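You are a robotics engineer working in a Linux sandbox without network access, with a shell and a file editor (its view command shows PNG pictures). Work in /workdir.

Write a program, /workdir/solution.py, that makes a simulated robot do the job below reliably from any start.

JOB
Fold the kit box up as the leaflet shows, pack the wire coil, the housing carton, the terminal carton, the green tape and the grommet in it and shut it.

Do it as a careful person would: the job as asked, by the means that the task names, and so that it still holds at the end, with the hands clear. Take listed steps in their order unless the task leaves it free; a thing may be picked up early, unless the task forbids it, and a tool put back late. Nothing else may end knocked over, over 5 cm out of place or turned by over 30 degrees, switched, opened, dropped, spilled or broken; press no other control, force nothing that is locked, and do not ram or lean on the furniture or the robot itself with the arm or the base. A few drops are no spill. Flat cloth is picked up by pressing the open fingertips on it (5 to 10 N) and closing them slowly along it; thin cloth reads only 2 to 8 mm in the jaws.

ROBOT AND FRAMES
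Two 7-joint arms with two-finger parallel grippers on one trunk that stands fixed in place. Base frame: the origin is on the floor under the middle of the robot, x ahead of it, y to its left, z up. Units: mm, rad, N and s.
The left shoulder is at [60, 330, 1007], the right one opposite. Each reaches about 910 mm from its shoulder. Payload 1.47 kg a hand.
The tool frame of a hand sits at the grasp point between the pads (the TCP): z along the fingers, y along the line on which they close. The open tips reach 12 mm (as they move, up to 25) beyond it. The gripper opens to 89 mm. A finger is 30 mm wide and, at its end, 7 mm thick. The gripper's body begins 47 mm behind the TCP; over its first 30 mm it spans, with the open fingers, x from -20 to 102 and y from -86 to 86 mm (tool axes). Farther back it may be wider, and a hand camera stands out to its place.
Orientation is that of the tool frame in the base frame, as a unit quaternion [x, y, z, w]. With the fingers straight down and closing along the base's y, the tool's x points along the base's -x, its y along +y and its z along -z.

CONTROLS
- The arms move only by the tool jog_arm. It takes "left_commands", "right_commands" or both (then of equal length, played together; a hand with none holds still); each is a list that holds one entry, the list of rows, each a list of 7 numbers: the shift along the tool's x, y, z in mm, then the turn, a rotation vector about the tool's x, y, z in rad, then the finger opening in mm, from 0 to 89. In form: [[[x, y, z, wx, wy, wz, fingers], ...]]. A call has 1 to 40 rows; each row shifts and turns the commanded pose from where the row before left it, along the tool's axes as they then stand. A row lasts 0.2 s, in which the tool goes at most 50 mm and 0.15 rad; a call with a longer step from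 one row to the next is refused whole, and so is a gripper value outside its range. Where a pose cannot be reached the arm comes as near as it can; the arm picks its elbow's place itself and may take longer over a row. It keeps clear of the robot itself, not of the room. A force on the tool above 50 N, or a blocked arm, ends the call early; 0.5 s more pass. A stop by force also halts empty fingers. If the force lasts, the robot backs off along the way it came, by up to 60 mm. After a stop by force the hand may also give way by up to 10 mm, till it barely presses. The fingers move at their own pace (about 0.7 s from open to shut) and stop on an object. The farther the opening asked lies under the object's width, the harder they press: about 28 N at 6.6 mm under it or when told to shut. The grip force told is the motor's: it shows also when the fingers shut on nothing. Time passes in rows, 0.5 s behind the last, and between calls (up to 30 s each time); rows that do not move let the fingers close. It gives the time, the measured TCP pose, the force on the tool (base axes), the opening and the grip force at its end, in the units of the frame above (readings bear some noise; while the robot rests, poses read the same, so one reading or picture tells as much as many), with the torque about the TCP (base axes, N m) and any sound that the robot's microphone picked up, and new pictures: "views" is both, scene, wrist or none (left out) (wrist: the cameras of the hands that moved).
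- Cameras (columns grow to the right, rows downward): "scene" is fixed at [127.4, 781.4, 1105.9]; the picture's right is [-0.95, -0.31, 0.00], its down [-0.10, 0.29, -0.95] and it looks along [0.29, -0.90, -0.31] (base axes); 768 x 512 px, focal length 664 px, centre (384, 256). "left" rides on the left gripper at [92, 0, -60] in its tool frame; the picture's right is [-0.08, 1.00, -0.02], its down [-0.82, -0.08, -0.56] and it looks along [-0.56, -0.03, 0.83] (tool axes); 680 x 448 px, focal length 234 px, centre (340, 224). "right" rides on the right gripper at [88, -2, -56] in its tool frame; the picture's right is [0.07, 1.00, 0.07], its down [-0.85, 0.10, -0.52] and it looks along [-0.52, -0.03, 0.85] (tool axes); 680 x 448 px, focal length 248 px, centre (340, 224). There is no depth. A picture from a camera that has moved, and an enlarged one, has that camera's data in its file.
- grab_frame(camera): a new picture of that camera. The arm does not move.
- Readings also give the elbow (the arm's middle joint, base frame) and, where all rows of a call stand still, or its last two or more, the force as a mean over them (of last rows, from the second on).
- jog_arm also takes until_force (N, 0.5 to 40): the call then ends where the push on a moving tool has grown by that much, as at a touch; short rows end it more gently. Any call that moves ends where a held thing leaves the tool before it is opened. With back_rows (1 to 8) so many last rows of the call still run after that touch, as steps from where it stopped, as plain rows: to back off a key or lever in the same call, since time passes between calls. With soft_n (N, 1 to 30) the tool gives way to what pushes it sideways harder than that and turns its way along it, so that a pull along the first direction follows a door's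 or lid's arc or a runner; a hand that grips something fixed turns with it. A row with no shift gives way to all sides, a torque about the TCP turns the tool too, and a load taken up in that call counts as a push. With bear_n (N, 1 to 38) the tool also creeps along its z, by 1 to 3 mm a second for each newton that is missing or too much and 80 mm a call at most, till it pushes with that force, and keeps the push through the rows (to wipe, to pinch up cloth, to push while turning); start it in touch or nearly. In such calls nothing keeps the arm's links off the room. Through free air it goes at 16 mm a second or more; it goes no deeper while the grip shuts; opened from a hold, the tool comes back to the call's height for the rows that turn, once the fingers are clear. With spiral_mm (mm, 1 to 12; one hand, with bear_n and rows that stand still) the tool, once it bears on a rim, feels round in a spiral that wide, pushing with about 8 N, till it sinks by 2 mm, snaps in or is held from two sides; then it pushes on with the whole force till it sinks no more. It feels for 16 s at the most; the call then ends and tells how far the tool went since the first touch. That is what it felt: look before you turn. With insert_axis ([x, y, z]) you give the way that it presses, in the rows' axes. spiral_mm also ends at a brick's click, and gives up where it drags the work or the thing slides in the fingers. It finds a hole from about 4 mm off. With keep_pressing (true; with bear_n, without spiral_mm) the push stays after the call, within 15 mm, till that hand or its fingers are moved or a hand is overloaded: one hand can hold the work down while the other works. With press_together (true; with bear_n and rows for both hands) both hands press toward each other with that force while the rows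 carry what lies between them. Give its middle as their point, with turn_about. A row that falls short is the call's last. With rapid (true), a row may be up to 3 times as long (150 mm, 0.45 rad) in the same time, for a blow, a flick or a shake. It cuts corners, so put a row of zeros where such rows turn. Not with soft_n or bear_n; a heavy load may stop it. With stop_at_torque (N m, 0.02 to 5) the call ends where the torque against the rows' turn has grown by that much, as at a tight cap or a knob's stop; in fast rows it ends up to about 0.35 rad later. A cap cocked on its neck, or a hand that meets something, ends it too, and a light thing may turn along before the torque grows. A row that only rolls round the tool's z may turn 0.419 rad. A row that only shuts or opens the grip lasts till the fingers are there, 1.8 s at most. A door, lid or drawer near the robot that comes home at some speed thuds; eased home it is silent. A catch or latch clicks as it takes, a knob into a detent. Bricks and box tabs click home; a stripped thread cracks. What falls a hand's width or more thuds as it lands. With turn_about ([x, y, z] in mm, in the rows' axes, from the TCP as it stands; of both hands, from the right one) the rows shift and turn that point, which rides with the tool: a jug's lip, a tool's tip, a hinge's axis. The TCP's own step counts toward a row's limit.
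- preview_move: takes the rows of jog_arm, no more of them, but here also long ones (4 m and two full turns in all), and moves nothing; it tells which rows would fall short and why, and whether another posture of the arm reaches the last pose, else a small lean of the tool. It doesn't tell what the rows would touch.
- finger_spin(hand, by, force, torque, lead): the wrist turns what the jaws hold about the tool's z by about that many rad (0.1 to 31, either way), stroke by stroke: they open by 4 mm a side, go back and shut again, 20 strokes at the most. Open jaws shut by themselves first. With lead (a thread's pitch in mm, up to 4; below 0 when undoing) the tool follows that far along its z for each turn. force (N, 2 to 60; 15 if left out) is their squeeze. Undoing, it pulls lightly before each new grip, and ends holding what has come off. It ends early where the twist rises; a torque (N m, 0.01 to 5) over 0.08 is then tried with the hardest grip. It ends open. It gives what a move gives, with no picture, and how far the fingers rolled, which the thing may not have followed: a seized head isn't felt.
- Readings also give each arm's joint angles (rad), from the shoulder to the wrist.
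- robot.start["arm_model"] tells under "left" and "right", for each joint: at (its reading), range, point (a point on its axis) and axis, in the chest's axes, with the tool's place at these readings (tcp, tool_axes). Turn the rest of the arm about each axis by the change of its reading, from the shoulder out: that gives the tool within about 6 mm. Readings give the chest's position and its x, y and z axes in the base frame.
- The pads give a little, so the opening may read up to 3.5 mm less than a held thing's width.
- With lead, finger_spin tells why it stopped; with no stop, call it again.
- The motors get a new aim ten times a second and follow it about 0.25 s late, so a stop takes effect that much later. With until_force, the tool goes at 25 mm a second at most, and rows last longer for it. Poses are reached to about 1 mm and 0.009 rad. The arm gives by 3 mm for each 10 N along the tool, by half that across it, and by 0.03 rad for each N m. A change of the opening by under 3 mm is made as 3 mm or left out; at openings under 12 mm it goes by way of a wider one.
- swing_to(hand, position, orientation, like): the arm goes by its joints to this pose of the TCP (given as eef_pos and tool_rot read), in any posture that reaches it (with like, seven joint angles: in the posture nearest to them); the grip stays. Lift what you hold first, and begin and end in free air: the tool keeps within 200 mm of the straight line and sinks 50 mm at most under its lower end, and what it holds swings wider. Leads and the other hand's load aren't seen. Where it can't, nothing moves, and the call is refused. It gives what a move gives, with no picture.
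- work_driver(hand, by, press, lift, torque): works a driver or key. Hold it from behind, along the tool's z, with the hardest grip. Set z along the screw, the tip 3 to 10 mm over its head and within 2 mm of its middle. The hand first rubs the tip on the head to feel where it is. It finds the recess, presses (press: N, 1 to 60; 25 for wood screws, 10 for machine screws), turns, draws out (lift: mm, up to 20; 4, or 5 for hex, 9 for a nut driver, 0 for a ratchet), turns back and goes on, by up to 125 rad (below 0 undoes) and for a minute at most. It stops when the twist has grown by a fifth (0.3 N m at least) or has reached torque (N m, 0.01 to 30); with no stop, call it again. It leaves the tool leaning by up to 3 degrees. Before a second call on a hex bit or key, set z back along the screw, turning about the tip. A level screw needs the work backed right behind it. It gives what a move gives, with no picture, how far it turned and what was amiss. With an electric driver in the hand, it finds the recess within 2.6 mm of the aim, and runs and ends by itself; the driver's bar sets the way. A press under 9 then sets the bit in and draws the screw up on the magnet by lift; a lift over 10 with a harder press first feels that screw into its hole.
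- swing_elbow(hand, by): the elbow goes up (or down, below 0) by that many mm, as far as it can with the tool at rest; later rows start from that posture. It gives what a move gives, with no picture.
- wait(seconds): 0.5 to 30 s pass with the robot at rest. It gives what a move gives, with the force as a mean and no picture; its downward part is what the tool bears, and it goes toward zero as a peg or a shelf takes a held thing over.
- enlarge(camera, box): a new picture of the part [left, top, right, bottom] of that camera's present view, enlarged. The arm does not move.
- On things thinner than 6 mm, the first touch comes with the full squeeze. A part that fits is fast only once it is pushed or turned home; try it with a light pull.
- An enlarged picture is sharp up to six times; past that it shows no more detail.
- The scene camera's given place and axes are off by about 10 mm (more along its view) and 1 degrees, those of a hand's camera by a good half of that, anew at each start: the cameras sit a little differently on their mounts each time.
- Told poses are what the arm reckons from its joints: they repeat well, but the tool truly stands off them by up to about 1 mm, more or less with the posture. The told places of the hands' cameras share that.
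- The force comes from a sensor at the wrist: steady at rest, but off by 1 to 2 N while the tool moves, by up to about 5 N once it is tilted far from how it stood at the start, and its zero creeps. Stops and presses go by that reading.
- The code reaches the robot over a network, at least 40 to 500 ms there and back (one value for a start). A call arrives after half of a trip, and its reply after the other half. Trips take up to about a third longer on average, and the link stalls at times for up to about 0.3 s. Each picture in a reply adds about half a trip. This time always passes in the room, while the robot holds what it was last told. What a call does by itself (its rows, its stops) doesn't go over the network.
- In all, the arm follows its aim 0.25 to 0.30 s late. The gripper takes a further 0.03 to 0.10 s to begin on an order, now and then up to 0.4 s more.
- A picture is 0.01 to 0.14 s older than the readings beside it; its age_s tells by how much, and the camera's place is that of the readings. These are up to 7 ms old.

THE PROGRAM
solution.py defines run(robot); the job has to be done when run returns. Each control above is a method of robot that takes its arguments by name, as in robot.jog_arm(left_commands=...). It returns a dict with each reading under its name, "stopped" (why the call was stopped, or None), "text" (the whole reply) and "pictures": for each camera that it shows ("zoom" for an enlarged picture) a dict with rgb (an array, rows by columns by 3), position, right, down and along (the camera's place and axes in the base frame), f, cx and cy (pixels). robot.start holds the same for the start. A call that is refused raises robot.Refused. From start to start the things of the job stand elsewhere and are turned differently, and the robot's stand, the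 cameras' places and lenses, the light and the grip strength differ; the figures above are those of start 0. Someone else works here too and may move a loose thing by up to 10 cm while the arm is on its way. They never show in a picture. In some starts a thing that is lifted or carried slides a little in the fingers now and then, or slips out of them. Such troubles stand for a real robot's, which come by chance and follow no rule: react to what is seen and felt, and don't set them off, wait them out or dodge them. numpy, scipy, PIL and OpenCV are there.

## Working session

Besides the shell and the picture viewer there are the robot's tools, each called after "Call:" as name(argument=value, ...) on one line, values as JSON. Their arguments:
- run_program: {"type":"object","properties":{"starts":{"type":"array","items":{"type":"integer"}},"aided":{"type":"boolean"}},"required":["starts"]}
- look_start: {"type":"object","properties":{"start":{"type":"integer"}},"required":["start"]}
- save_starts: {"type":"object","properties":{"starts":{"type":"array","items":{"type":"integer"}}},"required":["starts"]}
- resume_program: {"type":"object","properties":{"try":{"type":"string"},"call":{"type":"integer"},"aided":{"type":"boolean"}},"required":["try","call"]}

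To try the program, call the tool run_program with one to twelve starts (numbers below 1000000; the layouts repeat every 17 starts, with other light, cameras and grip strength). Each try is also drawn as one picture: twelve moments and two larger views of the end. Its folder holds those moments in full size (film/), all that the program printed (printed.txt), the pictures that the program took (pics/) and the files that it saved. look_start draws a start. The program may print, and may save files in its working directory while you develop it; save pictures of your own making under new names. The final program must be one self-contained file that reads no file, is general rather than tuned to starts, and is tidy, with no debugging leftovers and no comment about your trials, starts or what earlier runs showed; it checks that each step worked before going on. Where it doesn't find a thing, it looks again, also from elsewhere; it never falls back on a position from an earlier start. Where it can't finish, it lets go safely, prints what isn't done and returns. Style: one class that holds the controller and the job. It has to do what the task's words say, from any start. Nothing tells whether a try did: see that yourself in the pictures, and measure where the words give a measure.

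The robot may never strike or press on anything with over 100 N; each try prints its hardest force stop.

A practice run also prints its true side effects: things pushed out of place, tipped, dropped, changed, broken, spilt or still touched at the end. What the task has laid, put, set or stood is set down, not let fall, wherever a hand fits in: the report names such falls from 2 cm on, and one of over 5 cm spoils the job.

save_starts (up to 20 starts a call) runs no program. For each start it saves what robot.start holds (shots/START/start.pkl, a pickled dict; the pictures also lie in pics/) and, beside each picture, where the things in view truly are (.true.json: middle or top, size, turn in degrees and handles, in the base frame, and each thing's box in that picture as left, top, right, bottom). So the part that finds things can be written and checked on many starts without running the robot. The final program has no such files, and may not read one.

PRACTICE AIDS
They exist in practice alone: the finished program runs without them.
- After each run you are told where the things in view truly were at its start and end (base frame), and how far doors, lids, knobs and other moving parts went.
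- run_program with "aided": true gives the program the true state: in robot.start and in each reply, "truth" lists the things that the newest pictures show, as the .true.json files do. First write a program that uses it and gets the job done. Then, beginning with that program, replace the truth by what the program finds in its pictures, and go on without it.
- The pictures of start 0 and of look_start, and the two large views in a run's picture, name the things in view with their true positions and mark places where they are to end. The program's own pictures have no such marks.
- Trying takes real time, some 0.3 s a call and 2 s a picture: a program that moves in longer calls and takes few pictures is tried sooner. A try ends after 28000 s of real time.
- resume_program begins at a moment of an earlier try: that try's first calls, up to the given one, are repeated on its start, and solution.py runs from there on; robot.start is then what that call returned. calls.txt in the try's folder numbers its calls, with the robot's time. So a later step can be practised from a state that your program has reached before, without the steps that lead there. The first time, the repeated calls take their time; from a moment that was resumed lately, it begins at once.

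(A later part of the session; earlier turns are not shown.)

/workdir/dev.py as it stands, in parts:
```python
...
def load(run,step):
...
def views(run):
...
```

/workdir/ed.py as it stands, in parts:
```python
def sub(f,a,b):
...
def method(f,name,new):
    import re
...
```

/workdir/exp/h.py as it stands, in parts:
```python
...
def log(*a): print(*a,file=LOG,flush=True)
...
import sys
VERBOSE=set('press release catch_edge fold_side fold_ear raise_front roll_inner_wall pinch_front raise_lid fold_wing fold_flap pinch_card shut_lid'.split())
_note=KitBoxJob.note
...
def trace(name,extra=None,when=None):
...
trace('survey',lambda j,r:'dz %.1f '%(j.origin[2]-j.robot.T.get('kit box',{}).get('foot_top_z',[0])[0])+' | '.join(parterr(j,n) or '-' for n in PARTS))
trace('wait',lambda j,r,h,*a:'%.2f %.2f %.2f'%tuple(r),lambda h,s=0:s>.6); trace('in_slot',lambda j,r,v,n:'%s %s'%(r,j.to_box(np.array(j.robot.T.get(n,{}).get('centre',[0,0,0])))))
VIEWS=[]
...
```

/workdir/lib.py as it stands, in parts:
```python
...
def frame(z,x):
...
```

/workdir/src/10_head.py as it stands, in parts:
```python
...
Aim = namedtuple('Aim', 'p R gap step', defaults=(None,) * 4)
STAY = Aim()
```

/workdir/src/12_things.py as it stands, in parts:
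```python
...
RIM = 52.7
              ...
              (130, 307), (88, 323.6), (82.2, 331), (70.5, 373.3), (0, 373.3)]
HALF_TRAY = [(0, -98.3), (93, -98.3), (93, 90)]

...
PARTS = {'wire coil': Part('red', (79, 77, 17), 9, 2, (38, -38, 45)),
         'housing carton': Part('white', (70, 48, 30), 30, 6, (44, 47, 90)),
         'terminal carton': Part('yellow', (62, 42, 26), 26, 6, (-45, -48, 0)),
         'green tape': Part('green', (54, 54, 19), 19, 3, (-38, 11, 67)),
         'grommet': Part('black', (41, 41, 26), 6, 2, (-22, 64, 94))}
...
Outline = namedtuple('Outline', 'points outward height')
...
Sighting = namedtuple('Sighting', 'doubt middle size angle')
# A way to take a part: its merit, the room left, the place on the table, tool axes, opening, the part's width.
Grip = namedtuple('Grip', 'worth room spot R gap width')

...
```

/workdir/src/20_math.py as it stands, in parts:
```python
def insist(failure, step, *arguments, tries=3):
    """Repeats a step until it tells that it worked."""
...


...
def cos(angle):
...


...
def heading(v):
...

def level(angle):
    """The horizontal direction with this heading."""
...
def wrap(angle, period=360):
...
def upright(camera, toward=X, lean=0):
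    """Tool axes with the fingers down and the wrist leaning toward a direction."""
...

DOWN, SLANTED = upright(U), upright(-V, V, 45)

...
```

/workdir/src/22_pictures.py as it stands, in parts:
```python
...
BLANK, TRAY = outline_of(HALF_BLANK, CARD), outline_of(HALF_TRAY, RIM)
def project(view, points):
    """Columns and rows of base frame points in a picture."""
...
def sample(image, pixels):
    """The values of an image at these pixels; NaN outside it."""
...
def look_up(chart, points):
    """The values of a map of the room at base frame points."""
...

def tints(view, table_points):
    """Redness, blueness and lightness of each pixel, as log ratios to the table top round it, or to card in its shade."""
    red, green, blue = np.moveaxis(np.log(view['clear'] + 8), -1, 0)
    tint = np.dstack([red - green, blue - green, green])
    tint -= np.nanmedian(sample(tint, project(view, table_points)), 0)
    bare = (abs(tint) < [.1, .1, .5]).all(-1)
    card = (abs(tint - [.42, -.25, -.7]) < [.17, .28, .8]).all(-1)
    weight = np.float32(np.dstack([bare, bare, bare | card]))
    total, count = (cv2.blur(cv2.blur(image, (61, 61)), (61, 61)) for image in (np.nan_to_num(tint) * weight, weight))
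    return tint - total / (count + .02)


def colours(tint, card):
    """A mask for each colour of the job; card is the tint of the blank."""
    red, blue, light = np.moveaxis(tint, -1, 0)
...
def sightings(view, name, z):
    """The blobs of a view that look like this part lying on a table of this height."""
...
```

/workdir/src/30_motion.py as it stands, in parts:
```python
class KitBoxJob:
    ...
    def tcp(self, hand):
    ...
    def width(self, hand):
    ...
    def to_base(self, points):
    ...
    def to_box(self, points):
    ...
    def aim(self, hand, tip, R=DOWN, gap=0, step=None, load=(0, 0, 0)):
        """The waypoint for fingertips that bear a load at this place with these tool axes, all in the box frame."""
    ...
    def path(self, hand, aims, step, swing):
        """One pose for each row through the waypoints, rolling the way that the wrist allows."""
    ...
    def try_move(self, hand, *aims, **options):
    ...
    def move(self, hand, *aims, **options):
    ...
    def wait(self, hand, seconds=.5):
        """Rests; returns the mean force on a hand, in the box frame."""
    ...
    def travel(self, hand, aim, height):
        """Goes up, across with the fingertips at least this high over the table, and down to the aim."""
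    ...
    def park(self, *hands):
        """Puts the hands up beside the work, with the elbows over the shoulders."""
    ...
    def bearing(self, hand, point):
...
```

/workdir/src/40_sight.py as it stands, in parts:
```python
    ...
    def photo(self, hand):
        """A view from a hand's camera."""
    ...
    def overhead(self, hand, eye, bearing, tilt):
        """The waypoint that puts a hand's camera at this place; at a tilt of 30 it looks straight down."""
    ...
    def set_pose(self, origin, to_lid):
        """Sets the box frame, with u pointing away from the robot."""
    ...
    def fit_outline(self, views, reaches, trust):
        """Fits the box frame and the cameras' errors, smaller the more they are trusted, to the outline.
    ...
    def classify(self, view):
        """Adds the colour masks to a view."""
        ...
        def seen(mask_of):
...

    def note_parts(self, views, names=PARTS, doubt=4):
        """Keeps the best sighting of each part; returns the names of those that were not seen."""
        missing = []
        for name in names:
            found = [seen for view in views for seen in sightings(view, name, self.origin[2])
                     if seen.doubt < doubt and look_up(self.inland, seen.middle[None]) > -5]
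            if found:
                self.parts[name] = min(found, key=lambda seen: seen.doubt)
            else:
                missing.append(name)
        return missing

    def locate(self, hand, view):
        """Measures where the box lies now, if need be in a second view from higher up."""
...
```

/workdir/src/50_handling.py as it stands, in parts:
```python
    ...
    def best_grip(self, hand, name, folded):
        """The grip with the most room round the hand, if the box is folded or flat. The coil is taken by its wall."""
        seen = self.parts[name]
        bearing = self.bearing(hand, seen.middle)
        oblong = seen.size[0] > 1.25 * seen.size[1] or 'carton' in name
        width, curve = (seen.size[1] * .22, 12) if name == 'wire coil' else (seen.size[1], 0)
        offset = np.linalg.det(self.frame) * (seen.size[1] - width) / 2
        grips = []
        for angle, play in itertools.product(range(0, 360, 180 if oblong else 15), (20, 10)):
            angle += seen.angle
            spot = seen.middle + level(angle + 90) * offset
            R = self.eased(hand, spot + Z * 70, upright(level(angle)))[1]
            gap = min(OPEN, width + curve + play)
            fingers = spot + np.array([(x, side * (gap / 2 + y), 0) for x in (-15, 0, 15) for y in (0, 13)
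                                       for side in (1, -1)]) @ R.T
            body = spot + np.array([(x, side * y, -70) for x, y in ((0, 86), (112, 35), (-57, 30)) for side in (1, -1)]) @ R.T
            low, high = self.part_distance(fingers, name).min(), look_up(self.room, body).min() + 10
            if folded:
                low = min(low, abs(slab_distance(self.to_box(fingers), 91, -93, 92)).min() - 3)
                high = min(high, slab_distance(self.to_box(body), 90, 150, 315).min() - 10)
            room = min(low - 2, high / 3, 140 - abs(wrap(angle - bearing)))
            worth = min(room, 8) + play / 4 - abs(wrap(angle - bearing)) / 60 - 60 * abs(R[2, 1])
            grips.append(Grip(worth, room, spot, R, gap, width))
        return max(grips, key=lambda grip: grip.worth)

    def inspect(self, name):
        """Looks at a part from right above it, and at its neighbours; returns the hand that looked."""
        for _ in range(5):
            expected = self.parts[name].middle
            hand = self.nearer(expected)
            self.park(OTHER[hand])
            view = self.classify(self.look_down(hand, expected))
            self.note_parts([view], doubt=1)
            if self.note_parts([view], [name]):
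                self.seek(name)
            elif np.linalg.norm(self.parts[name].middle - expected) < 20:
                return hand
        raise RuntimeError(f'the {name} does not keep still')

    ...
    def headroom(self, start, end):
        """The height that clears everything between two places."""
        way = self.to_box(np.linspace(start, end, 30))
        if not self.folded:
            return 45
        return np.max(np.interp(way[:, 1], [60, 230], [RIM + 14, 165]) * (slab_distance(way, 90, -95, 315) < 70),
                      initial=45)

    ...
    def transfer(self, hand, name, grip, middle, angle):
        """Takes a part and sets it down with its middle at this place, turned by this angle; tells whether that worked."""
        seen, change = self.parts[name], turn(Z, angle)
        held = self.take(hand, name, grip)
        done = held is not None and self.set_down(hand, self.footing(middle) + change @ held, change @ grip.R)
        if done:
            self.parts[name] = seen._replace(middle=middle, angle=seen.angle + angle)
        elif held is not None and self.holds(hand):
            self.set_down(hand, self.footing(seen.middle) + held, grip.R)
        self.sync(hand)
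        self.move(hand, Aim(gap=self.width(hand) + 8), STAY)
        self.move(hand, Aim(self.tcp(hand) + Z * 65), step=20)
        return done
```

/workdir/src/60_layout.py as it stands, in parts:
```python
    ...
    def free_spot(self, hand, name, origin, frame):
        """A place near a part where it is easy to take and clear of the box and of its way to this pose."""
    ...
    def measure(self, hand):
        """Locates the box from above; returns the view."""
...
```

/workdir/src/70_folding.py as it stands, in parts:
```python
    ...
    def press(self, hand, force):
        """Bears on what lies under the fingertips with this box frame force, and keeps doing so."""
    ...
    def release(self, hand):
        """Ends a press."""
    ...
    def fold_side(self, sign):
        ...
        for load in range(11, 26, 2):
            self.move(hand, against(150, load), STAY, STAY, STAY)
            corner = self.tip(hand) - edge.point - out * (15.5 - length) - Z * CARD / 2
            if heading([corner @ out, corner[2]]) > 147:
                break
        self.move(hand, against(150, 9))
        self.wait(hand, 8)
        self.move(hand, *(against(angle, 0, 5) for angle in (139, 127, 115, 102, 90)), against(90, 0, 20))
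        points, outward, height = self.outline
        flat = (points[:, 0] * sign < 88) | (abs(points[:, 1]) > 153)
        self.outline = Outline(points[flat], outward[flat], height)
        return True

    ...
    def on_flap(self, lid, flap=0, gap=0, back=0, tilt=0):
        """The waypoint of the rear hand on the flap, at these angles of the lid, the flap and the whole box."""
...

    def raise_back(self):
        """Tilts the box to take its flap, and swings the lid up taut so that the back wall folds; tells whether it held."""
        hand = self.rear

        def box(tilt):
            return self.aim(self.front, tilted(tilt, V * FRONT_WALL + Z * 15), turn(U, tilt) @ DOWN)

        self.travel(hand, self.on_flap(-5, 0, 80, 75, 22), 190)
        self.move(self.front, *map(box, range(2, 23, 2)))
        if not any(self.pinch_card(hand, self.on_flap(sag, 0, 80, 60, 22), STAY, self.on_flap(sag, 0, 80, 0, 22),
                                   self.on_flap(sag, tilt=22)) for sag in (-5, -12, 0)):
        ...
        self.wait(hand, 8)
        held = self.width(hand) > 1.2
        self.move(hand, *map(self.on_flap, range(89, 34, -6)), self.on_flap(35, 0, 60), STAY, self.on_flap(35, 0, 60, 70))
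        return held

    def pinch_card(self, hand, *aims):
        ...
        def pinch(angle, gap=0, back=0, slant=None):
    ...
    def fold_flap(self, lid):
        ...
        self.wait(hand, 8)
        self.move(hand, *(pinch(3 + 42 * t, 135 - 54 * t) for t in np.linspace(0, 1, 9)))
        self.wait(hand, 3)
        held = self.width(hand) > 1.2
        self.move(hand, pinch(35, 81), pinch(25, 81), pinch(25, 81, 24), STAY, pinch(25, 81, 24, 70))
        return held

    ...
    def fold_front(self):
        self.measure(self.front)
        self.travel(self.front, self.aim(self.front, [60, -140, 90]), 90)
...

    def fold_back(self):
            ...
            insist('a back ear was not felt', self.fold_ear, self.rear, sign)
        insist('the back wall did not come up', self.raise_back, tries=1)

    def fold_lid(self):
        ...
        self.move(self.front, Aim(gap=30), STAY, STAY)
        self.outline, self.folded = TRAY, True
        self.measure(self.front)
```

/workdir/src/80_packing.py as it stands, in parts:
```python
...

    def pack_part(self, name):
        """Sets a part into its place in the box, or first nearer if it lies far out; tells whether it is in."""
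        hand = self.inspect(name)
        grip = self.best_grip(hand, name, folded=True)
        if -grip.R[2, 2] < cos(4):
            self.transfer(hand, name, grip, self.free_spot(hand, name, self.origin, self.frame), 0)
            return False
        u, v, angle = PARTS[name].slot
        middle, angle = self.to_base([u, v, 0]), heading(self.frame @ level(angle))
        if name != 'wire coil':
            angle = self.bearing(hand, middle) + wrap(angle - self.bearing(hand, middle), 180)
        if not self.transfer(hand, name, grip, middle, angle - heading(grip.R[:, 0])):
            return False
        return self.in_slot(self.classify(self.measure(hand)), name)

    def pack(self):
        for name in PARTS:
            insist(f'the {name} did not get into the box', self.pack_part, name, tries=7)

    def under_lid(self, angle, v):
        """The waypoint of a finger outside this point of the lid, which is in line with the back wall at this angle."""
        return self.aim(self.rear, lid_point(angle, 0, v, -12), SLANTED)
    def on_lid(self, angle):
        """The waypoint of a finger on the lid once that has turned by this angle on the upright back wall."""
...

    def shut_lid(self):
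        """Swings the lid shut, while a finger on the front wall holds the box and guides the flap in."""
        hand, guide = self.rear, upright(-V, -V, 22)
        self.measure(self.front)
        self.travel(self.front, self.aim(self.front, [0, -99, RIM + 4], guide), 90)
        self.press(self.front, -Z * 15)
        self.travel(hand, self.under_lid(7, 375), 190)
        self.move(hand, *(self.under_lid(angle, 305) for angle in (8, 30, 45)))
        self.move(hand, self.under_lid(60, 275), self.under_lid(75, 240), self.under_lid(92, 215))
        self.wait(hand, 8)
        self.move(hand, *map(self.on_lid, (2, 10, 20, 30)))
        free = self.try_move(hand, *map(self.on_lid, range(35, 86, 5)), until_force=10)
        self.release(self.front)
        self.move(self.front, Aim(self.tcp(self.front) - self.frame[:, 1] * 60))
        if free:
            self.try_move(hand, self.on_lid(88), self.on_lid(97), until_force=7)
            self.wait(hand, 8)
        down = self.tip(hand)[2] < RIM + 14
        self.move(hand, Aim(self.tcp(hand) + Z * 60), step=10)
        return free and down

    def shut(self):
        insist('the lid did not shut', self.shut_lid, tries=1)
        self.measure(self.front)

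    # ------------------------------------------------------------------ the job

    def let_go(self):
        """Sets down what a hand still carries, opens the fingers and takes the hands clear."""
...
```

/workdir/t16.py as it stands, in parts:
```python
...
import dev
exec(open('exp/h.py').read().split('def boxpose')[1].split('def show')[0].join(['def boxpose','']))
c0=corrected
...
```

View /workdir/v/m.png

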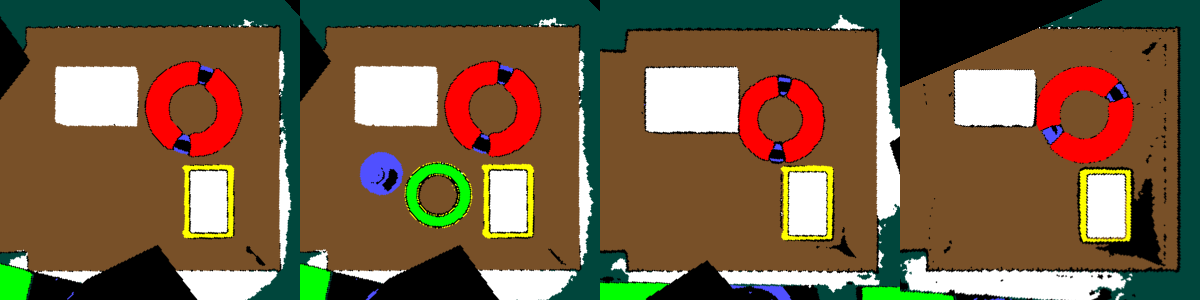

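```bash
cd /workdir && python3 - <<'E'
from ed import *
sub('src/12_things.py',"HALF_TRAY = [(0, -98.3), (93, -98.3), (93, 90)]","HALF_TRAY = [(0, -98.3), (92.2, -98.3), (92.2, 90)]")
sub('src/12_things.py',"""# A way to take a part: its merit, the room left, the place on the table, tool axes, opening, the part's width.
Grip = namedtuple('Grip', 'worth room spot R gap width')""","""# A way to take a part: merit, room left, place on the table, tool axes, opening, the part's width, play to let go.
Grip = namedtuple('Grip', 'worth room spot R gap width play')""")
sub('src/20_math.py',"DOWN, SLANTED = upright(U), upright(-V, V, 45)","DOWN, SCOOP, SLANTED = upright(U), upright(U, V, 45), upright(-V, V, 45)")
f='src/22_pictures.py'
method(f,'tints','''
def tints(view, table_points):
    """Redness, blueness and lightness of each pixel, as log ratios to the table top, or shaded card, round it."""
    def around(mask):
        sums = cv2.blur(cv2.blur(np.dstack([np.nan_to_num(tint) * mask, mask]), (61, 61)), (61, 61))
        return sums[..., :3] / (sums[..., 3:] + .02)

    red, green, blue = np.moveaxis(np.log(view['clear'] + 8), -1, 0)
    tint = np.dstack([red - green, blue - green, green])
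    tint -= np.nanmedian(sample(tint, project(view, table_points)), 0)
    bare = (abs(tint) < [.1, .1, .5]).all(-1, keepdims=True)
    card = (abs(tint - [.42, -.25, -.7]) < [.17, .28, .8]).all(-1, keepdims=True)
    return tint - np.where(bare | [True, True, False], around(bare), around(bare | card))
''')
f='src/40_sight.py'
method(f,'note_parts','''
    def note_parts(self, views, names=PARTS, doubt=4, shift=np.inf):
        """Keeps the best sighting of each part, up to a distance from the last; returns the names of those not seen."""
        missing = []
        for name in names:
            found = [seen for view in views for seen in sightings(view, name, self.origin[2])
                     if seen.doubt < doubt and look_up(self.inland, seen.middle[None]) > -5
                     and np.linalg.norm(seen.middle - self.parts.get(name, seen).middle) < shift]
            if found:
                self.parts[name] = min(found, key=lambda seen: seen.doubt)
            else:
                missing.append(name)
        return missing
''')
f='src/50_handling.py'
sub(f,"Grip(worth, room, spot, R, gap, width)","Grip(worth, room, spot, R, gap, width, 8 + 1.5 * curve)")
sub(f,"returns the hand that looked.","returns the hand that looked and its view.")
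sub(f,"self.note_parts([view], doubt=1)","self.note_parts([view], doubt=1, shift=120)")
sub(f,"                return hand\n","                return hand, view\n")
sub(f,"Aim(gap=self.width(hand) + 8)","Aim(gap=self.width(hand) + grip.play)")
sub(f,"[RIM + 14, 165]","[RIM + 14, 110]")
sub('src/60_layout.py',"hand = self.inspect(name)","hand, _ = self.inspect(name)")
f='src/70_folding.py'
sub(f,"""        self.travel(hand, self.on_flap(-5, 0, 80, 75, 22), 190)
""","""        if not 6 < self.width(self.front) < 13:
            insist('the front wall was not in the fingers', self.pinch_front)
        self.travel(hand, self.on_flap(-5, 0, 80, 75, 22), 190)
""")
sub(f,"""        self.move(hand, *(pinch(3 + 42 * t, 135 - 54 * t) for t in np.linspace(0, 1, 9)))
        self.wait(hand, 3)
        held = self.width(hand) > 1.2
        self.move(hand, pinch(35, 81), pinch(25, 81), pinch(25, 81, 24), STAY, pinch(25, 81, 24, 70))
""","""        held = self.width(hand) > 1.2
        self.move(hand, *(pinch(3 + 17 * t, 135 - 54 * t) for t in np.linspace(0, 1, 7)),
                  pinch(20, 81, 24), STAY, pinch(20, 81, 24, 70))
""")
sub(f,"""        points, outward, height = self.outline
        self.outline = Outline(points[points[:, 1] > 0], outward[points[:, 1] > 0], height)
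""","""        self.outline, self.folded = TRAY, True
""")
sub(f,"self.raise_back, tries=1)","self.raise_back)")
sub(f,"""        self.outline, self.folded = TRAY, True
        self.measure(self.front)""","""        self.measure(self.front)""")
f='src/80_packing.py'
method(f,'in_slot','''
    def slot(self, name):
        """A part's place in the box and its heading there, in the base frame."""
        u, v, angle = PARTS[name].slot
        return self.to_base([u, v, 0]), heading(self.frame @ level(angle))

    def misplaced(self, name):
        """About how far the outline of a part lies from its place in the box."""
        seen, (middle, angle) = self.parts[name], self.slot(name)
        return np.linalg.norm(seen.middle - middle) + ('carton' in name) * abs(wrap(seen.angle - angle, 180)) / 2
''')
method(f,'pack_part','''
    def pack_part(self, name):
        """Brings a part to its place in the box, or first nearer if it lies far out, until it is seen there."""
        for attempt in range(9):
            hand, view = self.inspect(name)
            if self.misplaced(name) < 80:
                self.locate(hand, view)
            if self.misplaced(name) < 4 + 1.5 * attempt:
                return
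            grip, (middle, angle) = self.best_grip(hand, name, folded=True), self.slot(name)
            if name != 'wire coil':
                angle = self.bearing(hand, middle) + wrap(angle - self.bearing(hand, middle), 180)
            if -grip.R[2, 2] < cos(4):
                middle, angle = self.free_spot(hand, name, self.origin, self.frame), heading(grip.R[:, 0])
            if not self.transfer(hand, name, grip, middle, angle - heading(grip.R[:, 0])):
                self.measure(hand)
        raise RuntimeError(f'the {name} did not get into the box')
''')
method(f,'pack','''
    def pack(self):
        for name in [*PARTS] * 2:
            if self.misplaced(name) > 16:
                self.pack_part(name)
''')
method(f,'shut_lid','''
    def shut_lid(self):
        """Swings the lid down, while a finger on the front wall holds the box and guides the flap in.

        Tells whether it stays shut, so that the walls' tops show beyond it in a view from behind.
        """
        hand = self.rear
        self.travel(self.front, self.aim(self.front, [0, -99, RIM + 4], upright(-V, -V, 22)), 90)
        self.press(self.front, -Z * 15)
        self.travel(hand, self.aim(hand, [0, 365, 9], SCOOP), 190)
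        rise = [self.under_lid(*place) for place in ((45, 305), (60, 275), (75, 240), (92, 215))]
        self.move(hand, self.aim(hand, [0, 300, 9], SCOOP), self.aim(hand, [0, 285, 80], SCOOP), *rise, step=20)
        self.wait(hand, 8)
        self.move(hand, *map(self.on_lid, (2, 10, 20, 30)))
        free = self.try_move(hand, *map(self.on_lid, range(35, 86, 5)), until_force=10)
        if not free:
            self.move(hand, Aim(self.tcp(hand) + Z * 30), *map(self.on_lid, (30, 15, 0)), *rise[::-1], step=20)
        self.release(self.front)
        self.move(self.front, Aim(self.tcp(self.front) - self.frame[:, 1] * 60))
        if not free:
            return False
        self.try_move(hand, self.on_lid(88), self.on_lid(97), until_force=7)
        self.park(self.front)
        self.wait(hand, 6)
        self.travel(hand, self.overhead(hand, self.to_base([0, 110, 240]), heading(self.frame[:, 0]), 10), 120)
        self.wait(hand, 5)
        return self.fit_outline([self.photo(hand)], (4, 2), trust=100)[0] > .75
''')
method(f,'shut','''
    def shut(self):
        self.measure(self.front)
        insist('the lid did not shut', self.shut_lid)
''')
sub('exp/h.py',"trace('in_slot',lambda j,r,v,n:'%s %s'%(r,j.to_box(np.array(j.robot.T.get(n,{}).get('centre',[0,0,0])))))","trace('pack_part',lambda j,r,n:'%.1f %s'%(j.misplaced(n),j.to_box(np.array(j.robot.T.get(n,{}).get('centre',[0,0,0])))))")
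sub('exp/h.py',"raise_lid","raise_back")
E
python3 t20.py | grep -c "^   "; python3 t21.py | awk '{printf "%s ",$4}'; cat > t22.py <<'E'
# every saved full-run view: sightings against truth
from dev import *
import os,collections
bad=0;n=0
for run in sys.argv[1:]:
    run=os.path.basename(run)
    if not os.path.exists(f'runs/{run}/state_survey.pkl'): continue
    j=load(run,'survey')
    for v in views(run)[8:]:
        j.set_pose(v['origin'],v['frame'][:,1]); v=j.classify(v)
        for name in PARTS:
            t=v['truth'].get(name); S=[s for s in sightings(v,name,j.origin[2]) if look_up(j.inland,s.middle[None])>-5]
            err=[np.linalg.norm((s.middle-t['centre'])[:2]) if t else 999 for s in S]
            for s,e in zip(S,err):
                if s.doubt<2 and e>3+5*s.doubt: print(run,v['n'],name,'FALSE' if e>30 else 'off','d%.1f e%.0f'%(s.doubt,e),j.to_box(s.middle)[:2].round(),np.round(s.size))
            if t and np.linalg.norm((v['eye']-t['centre'])[:2])<30:
                n+=1
                if not any(e<5 for e in err): print(run,v['n'],name,'MISSED')
print(n)
E
python3 t22.py runs/055_start20 runs/056*; ./mk.sh exp/h.py exp/r.py
```

```text
13
0.76 0.85 0.73 0.93 0.74 0.94 0.73 0.73 0.78 0.78 1.00 0.82 0.96 0.98 0.79 0.88 1.00 1.00 1.00 1.00 1.00 056_start35 201 wire coil off d1.7 e17 [ 37. -20.] [84. 58.]
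32
```

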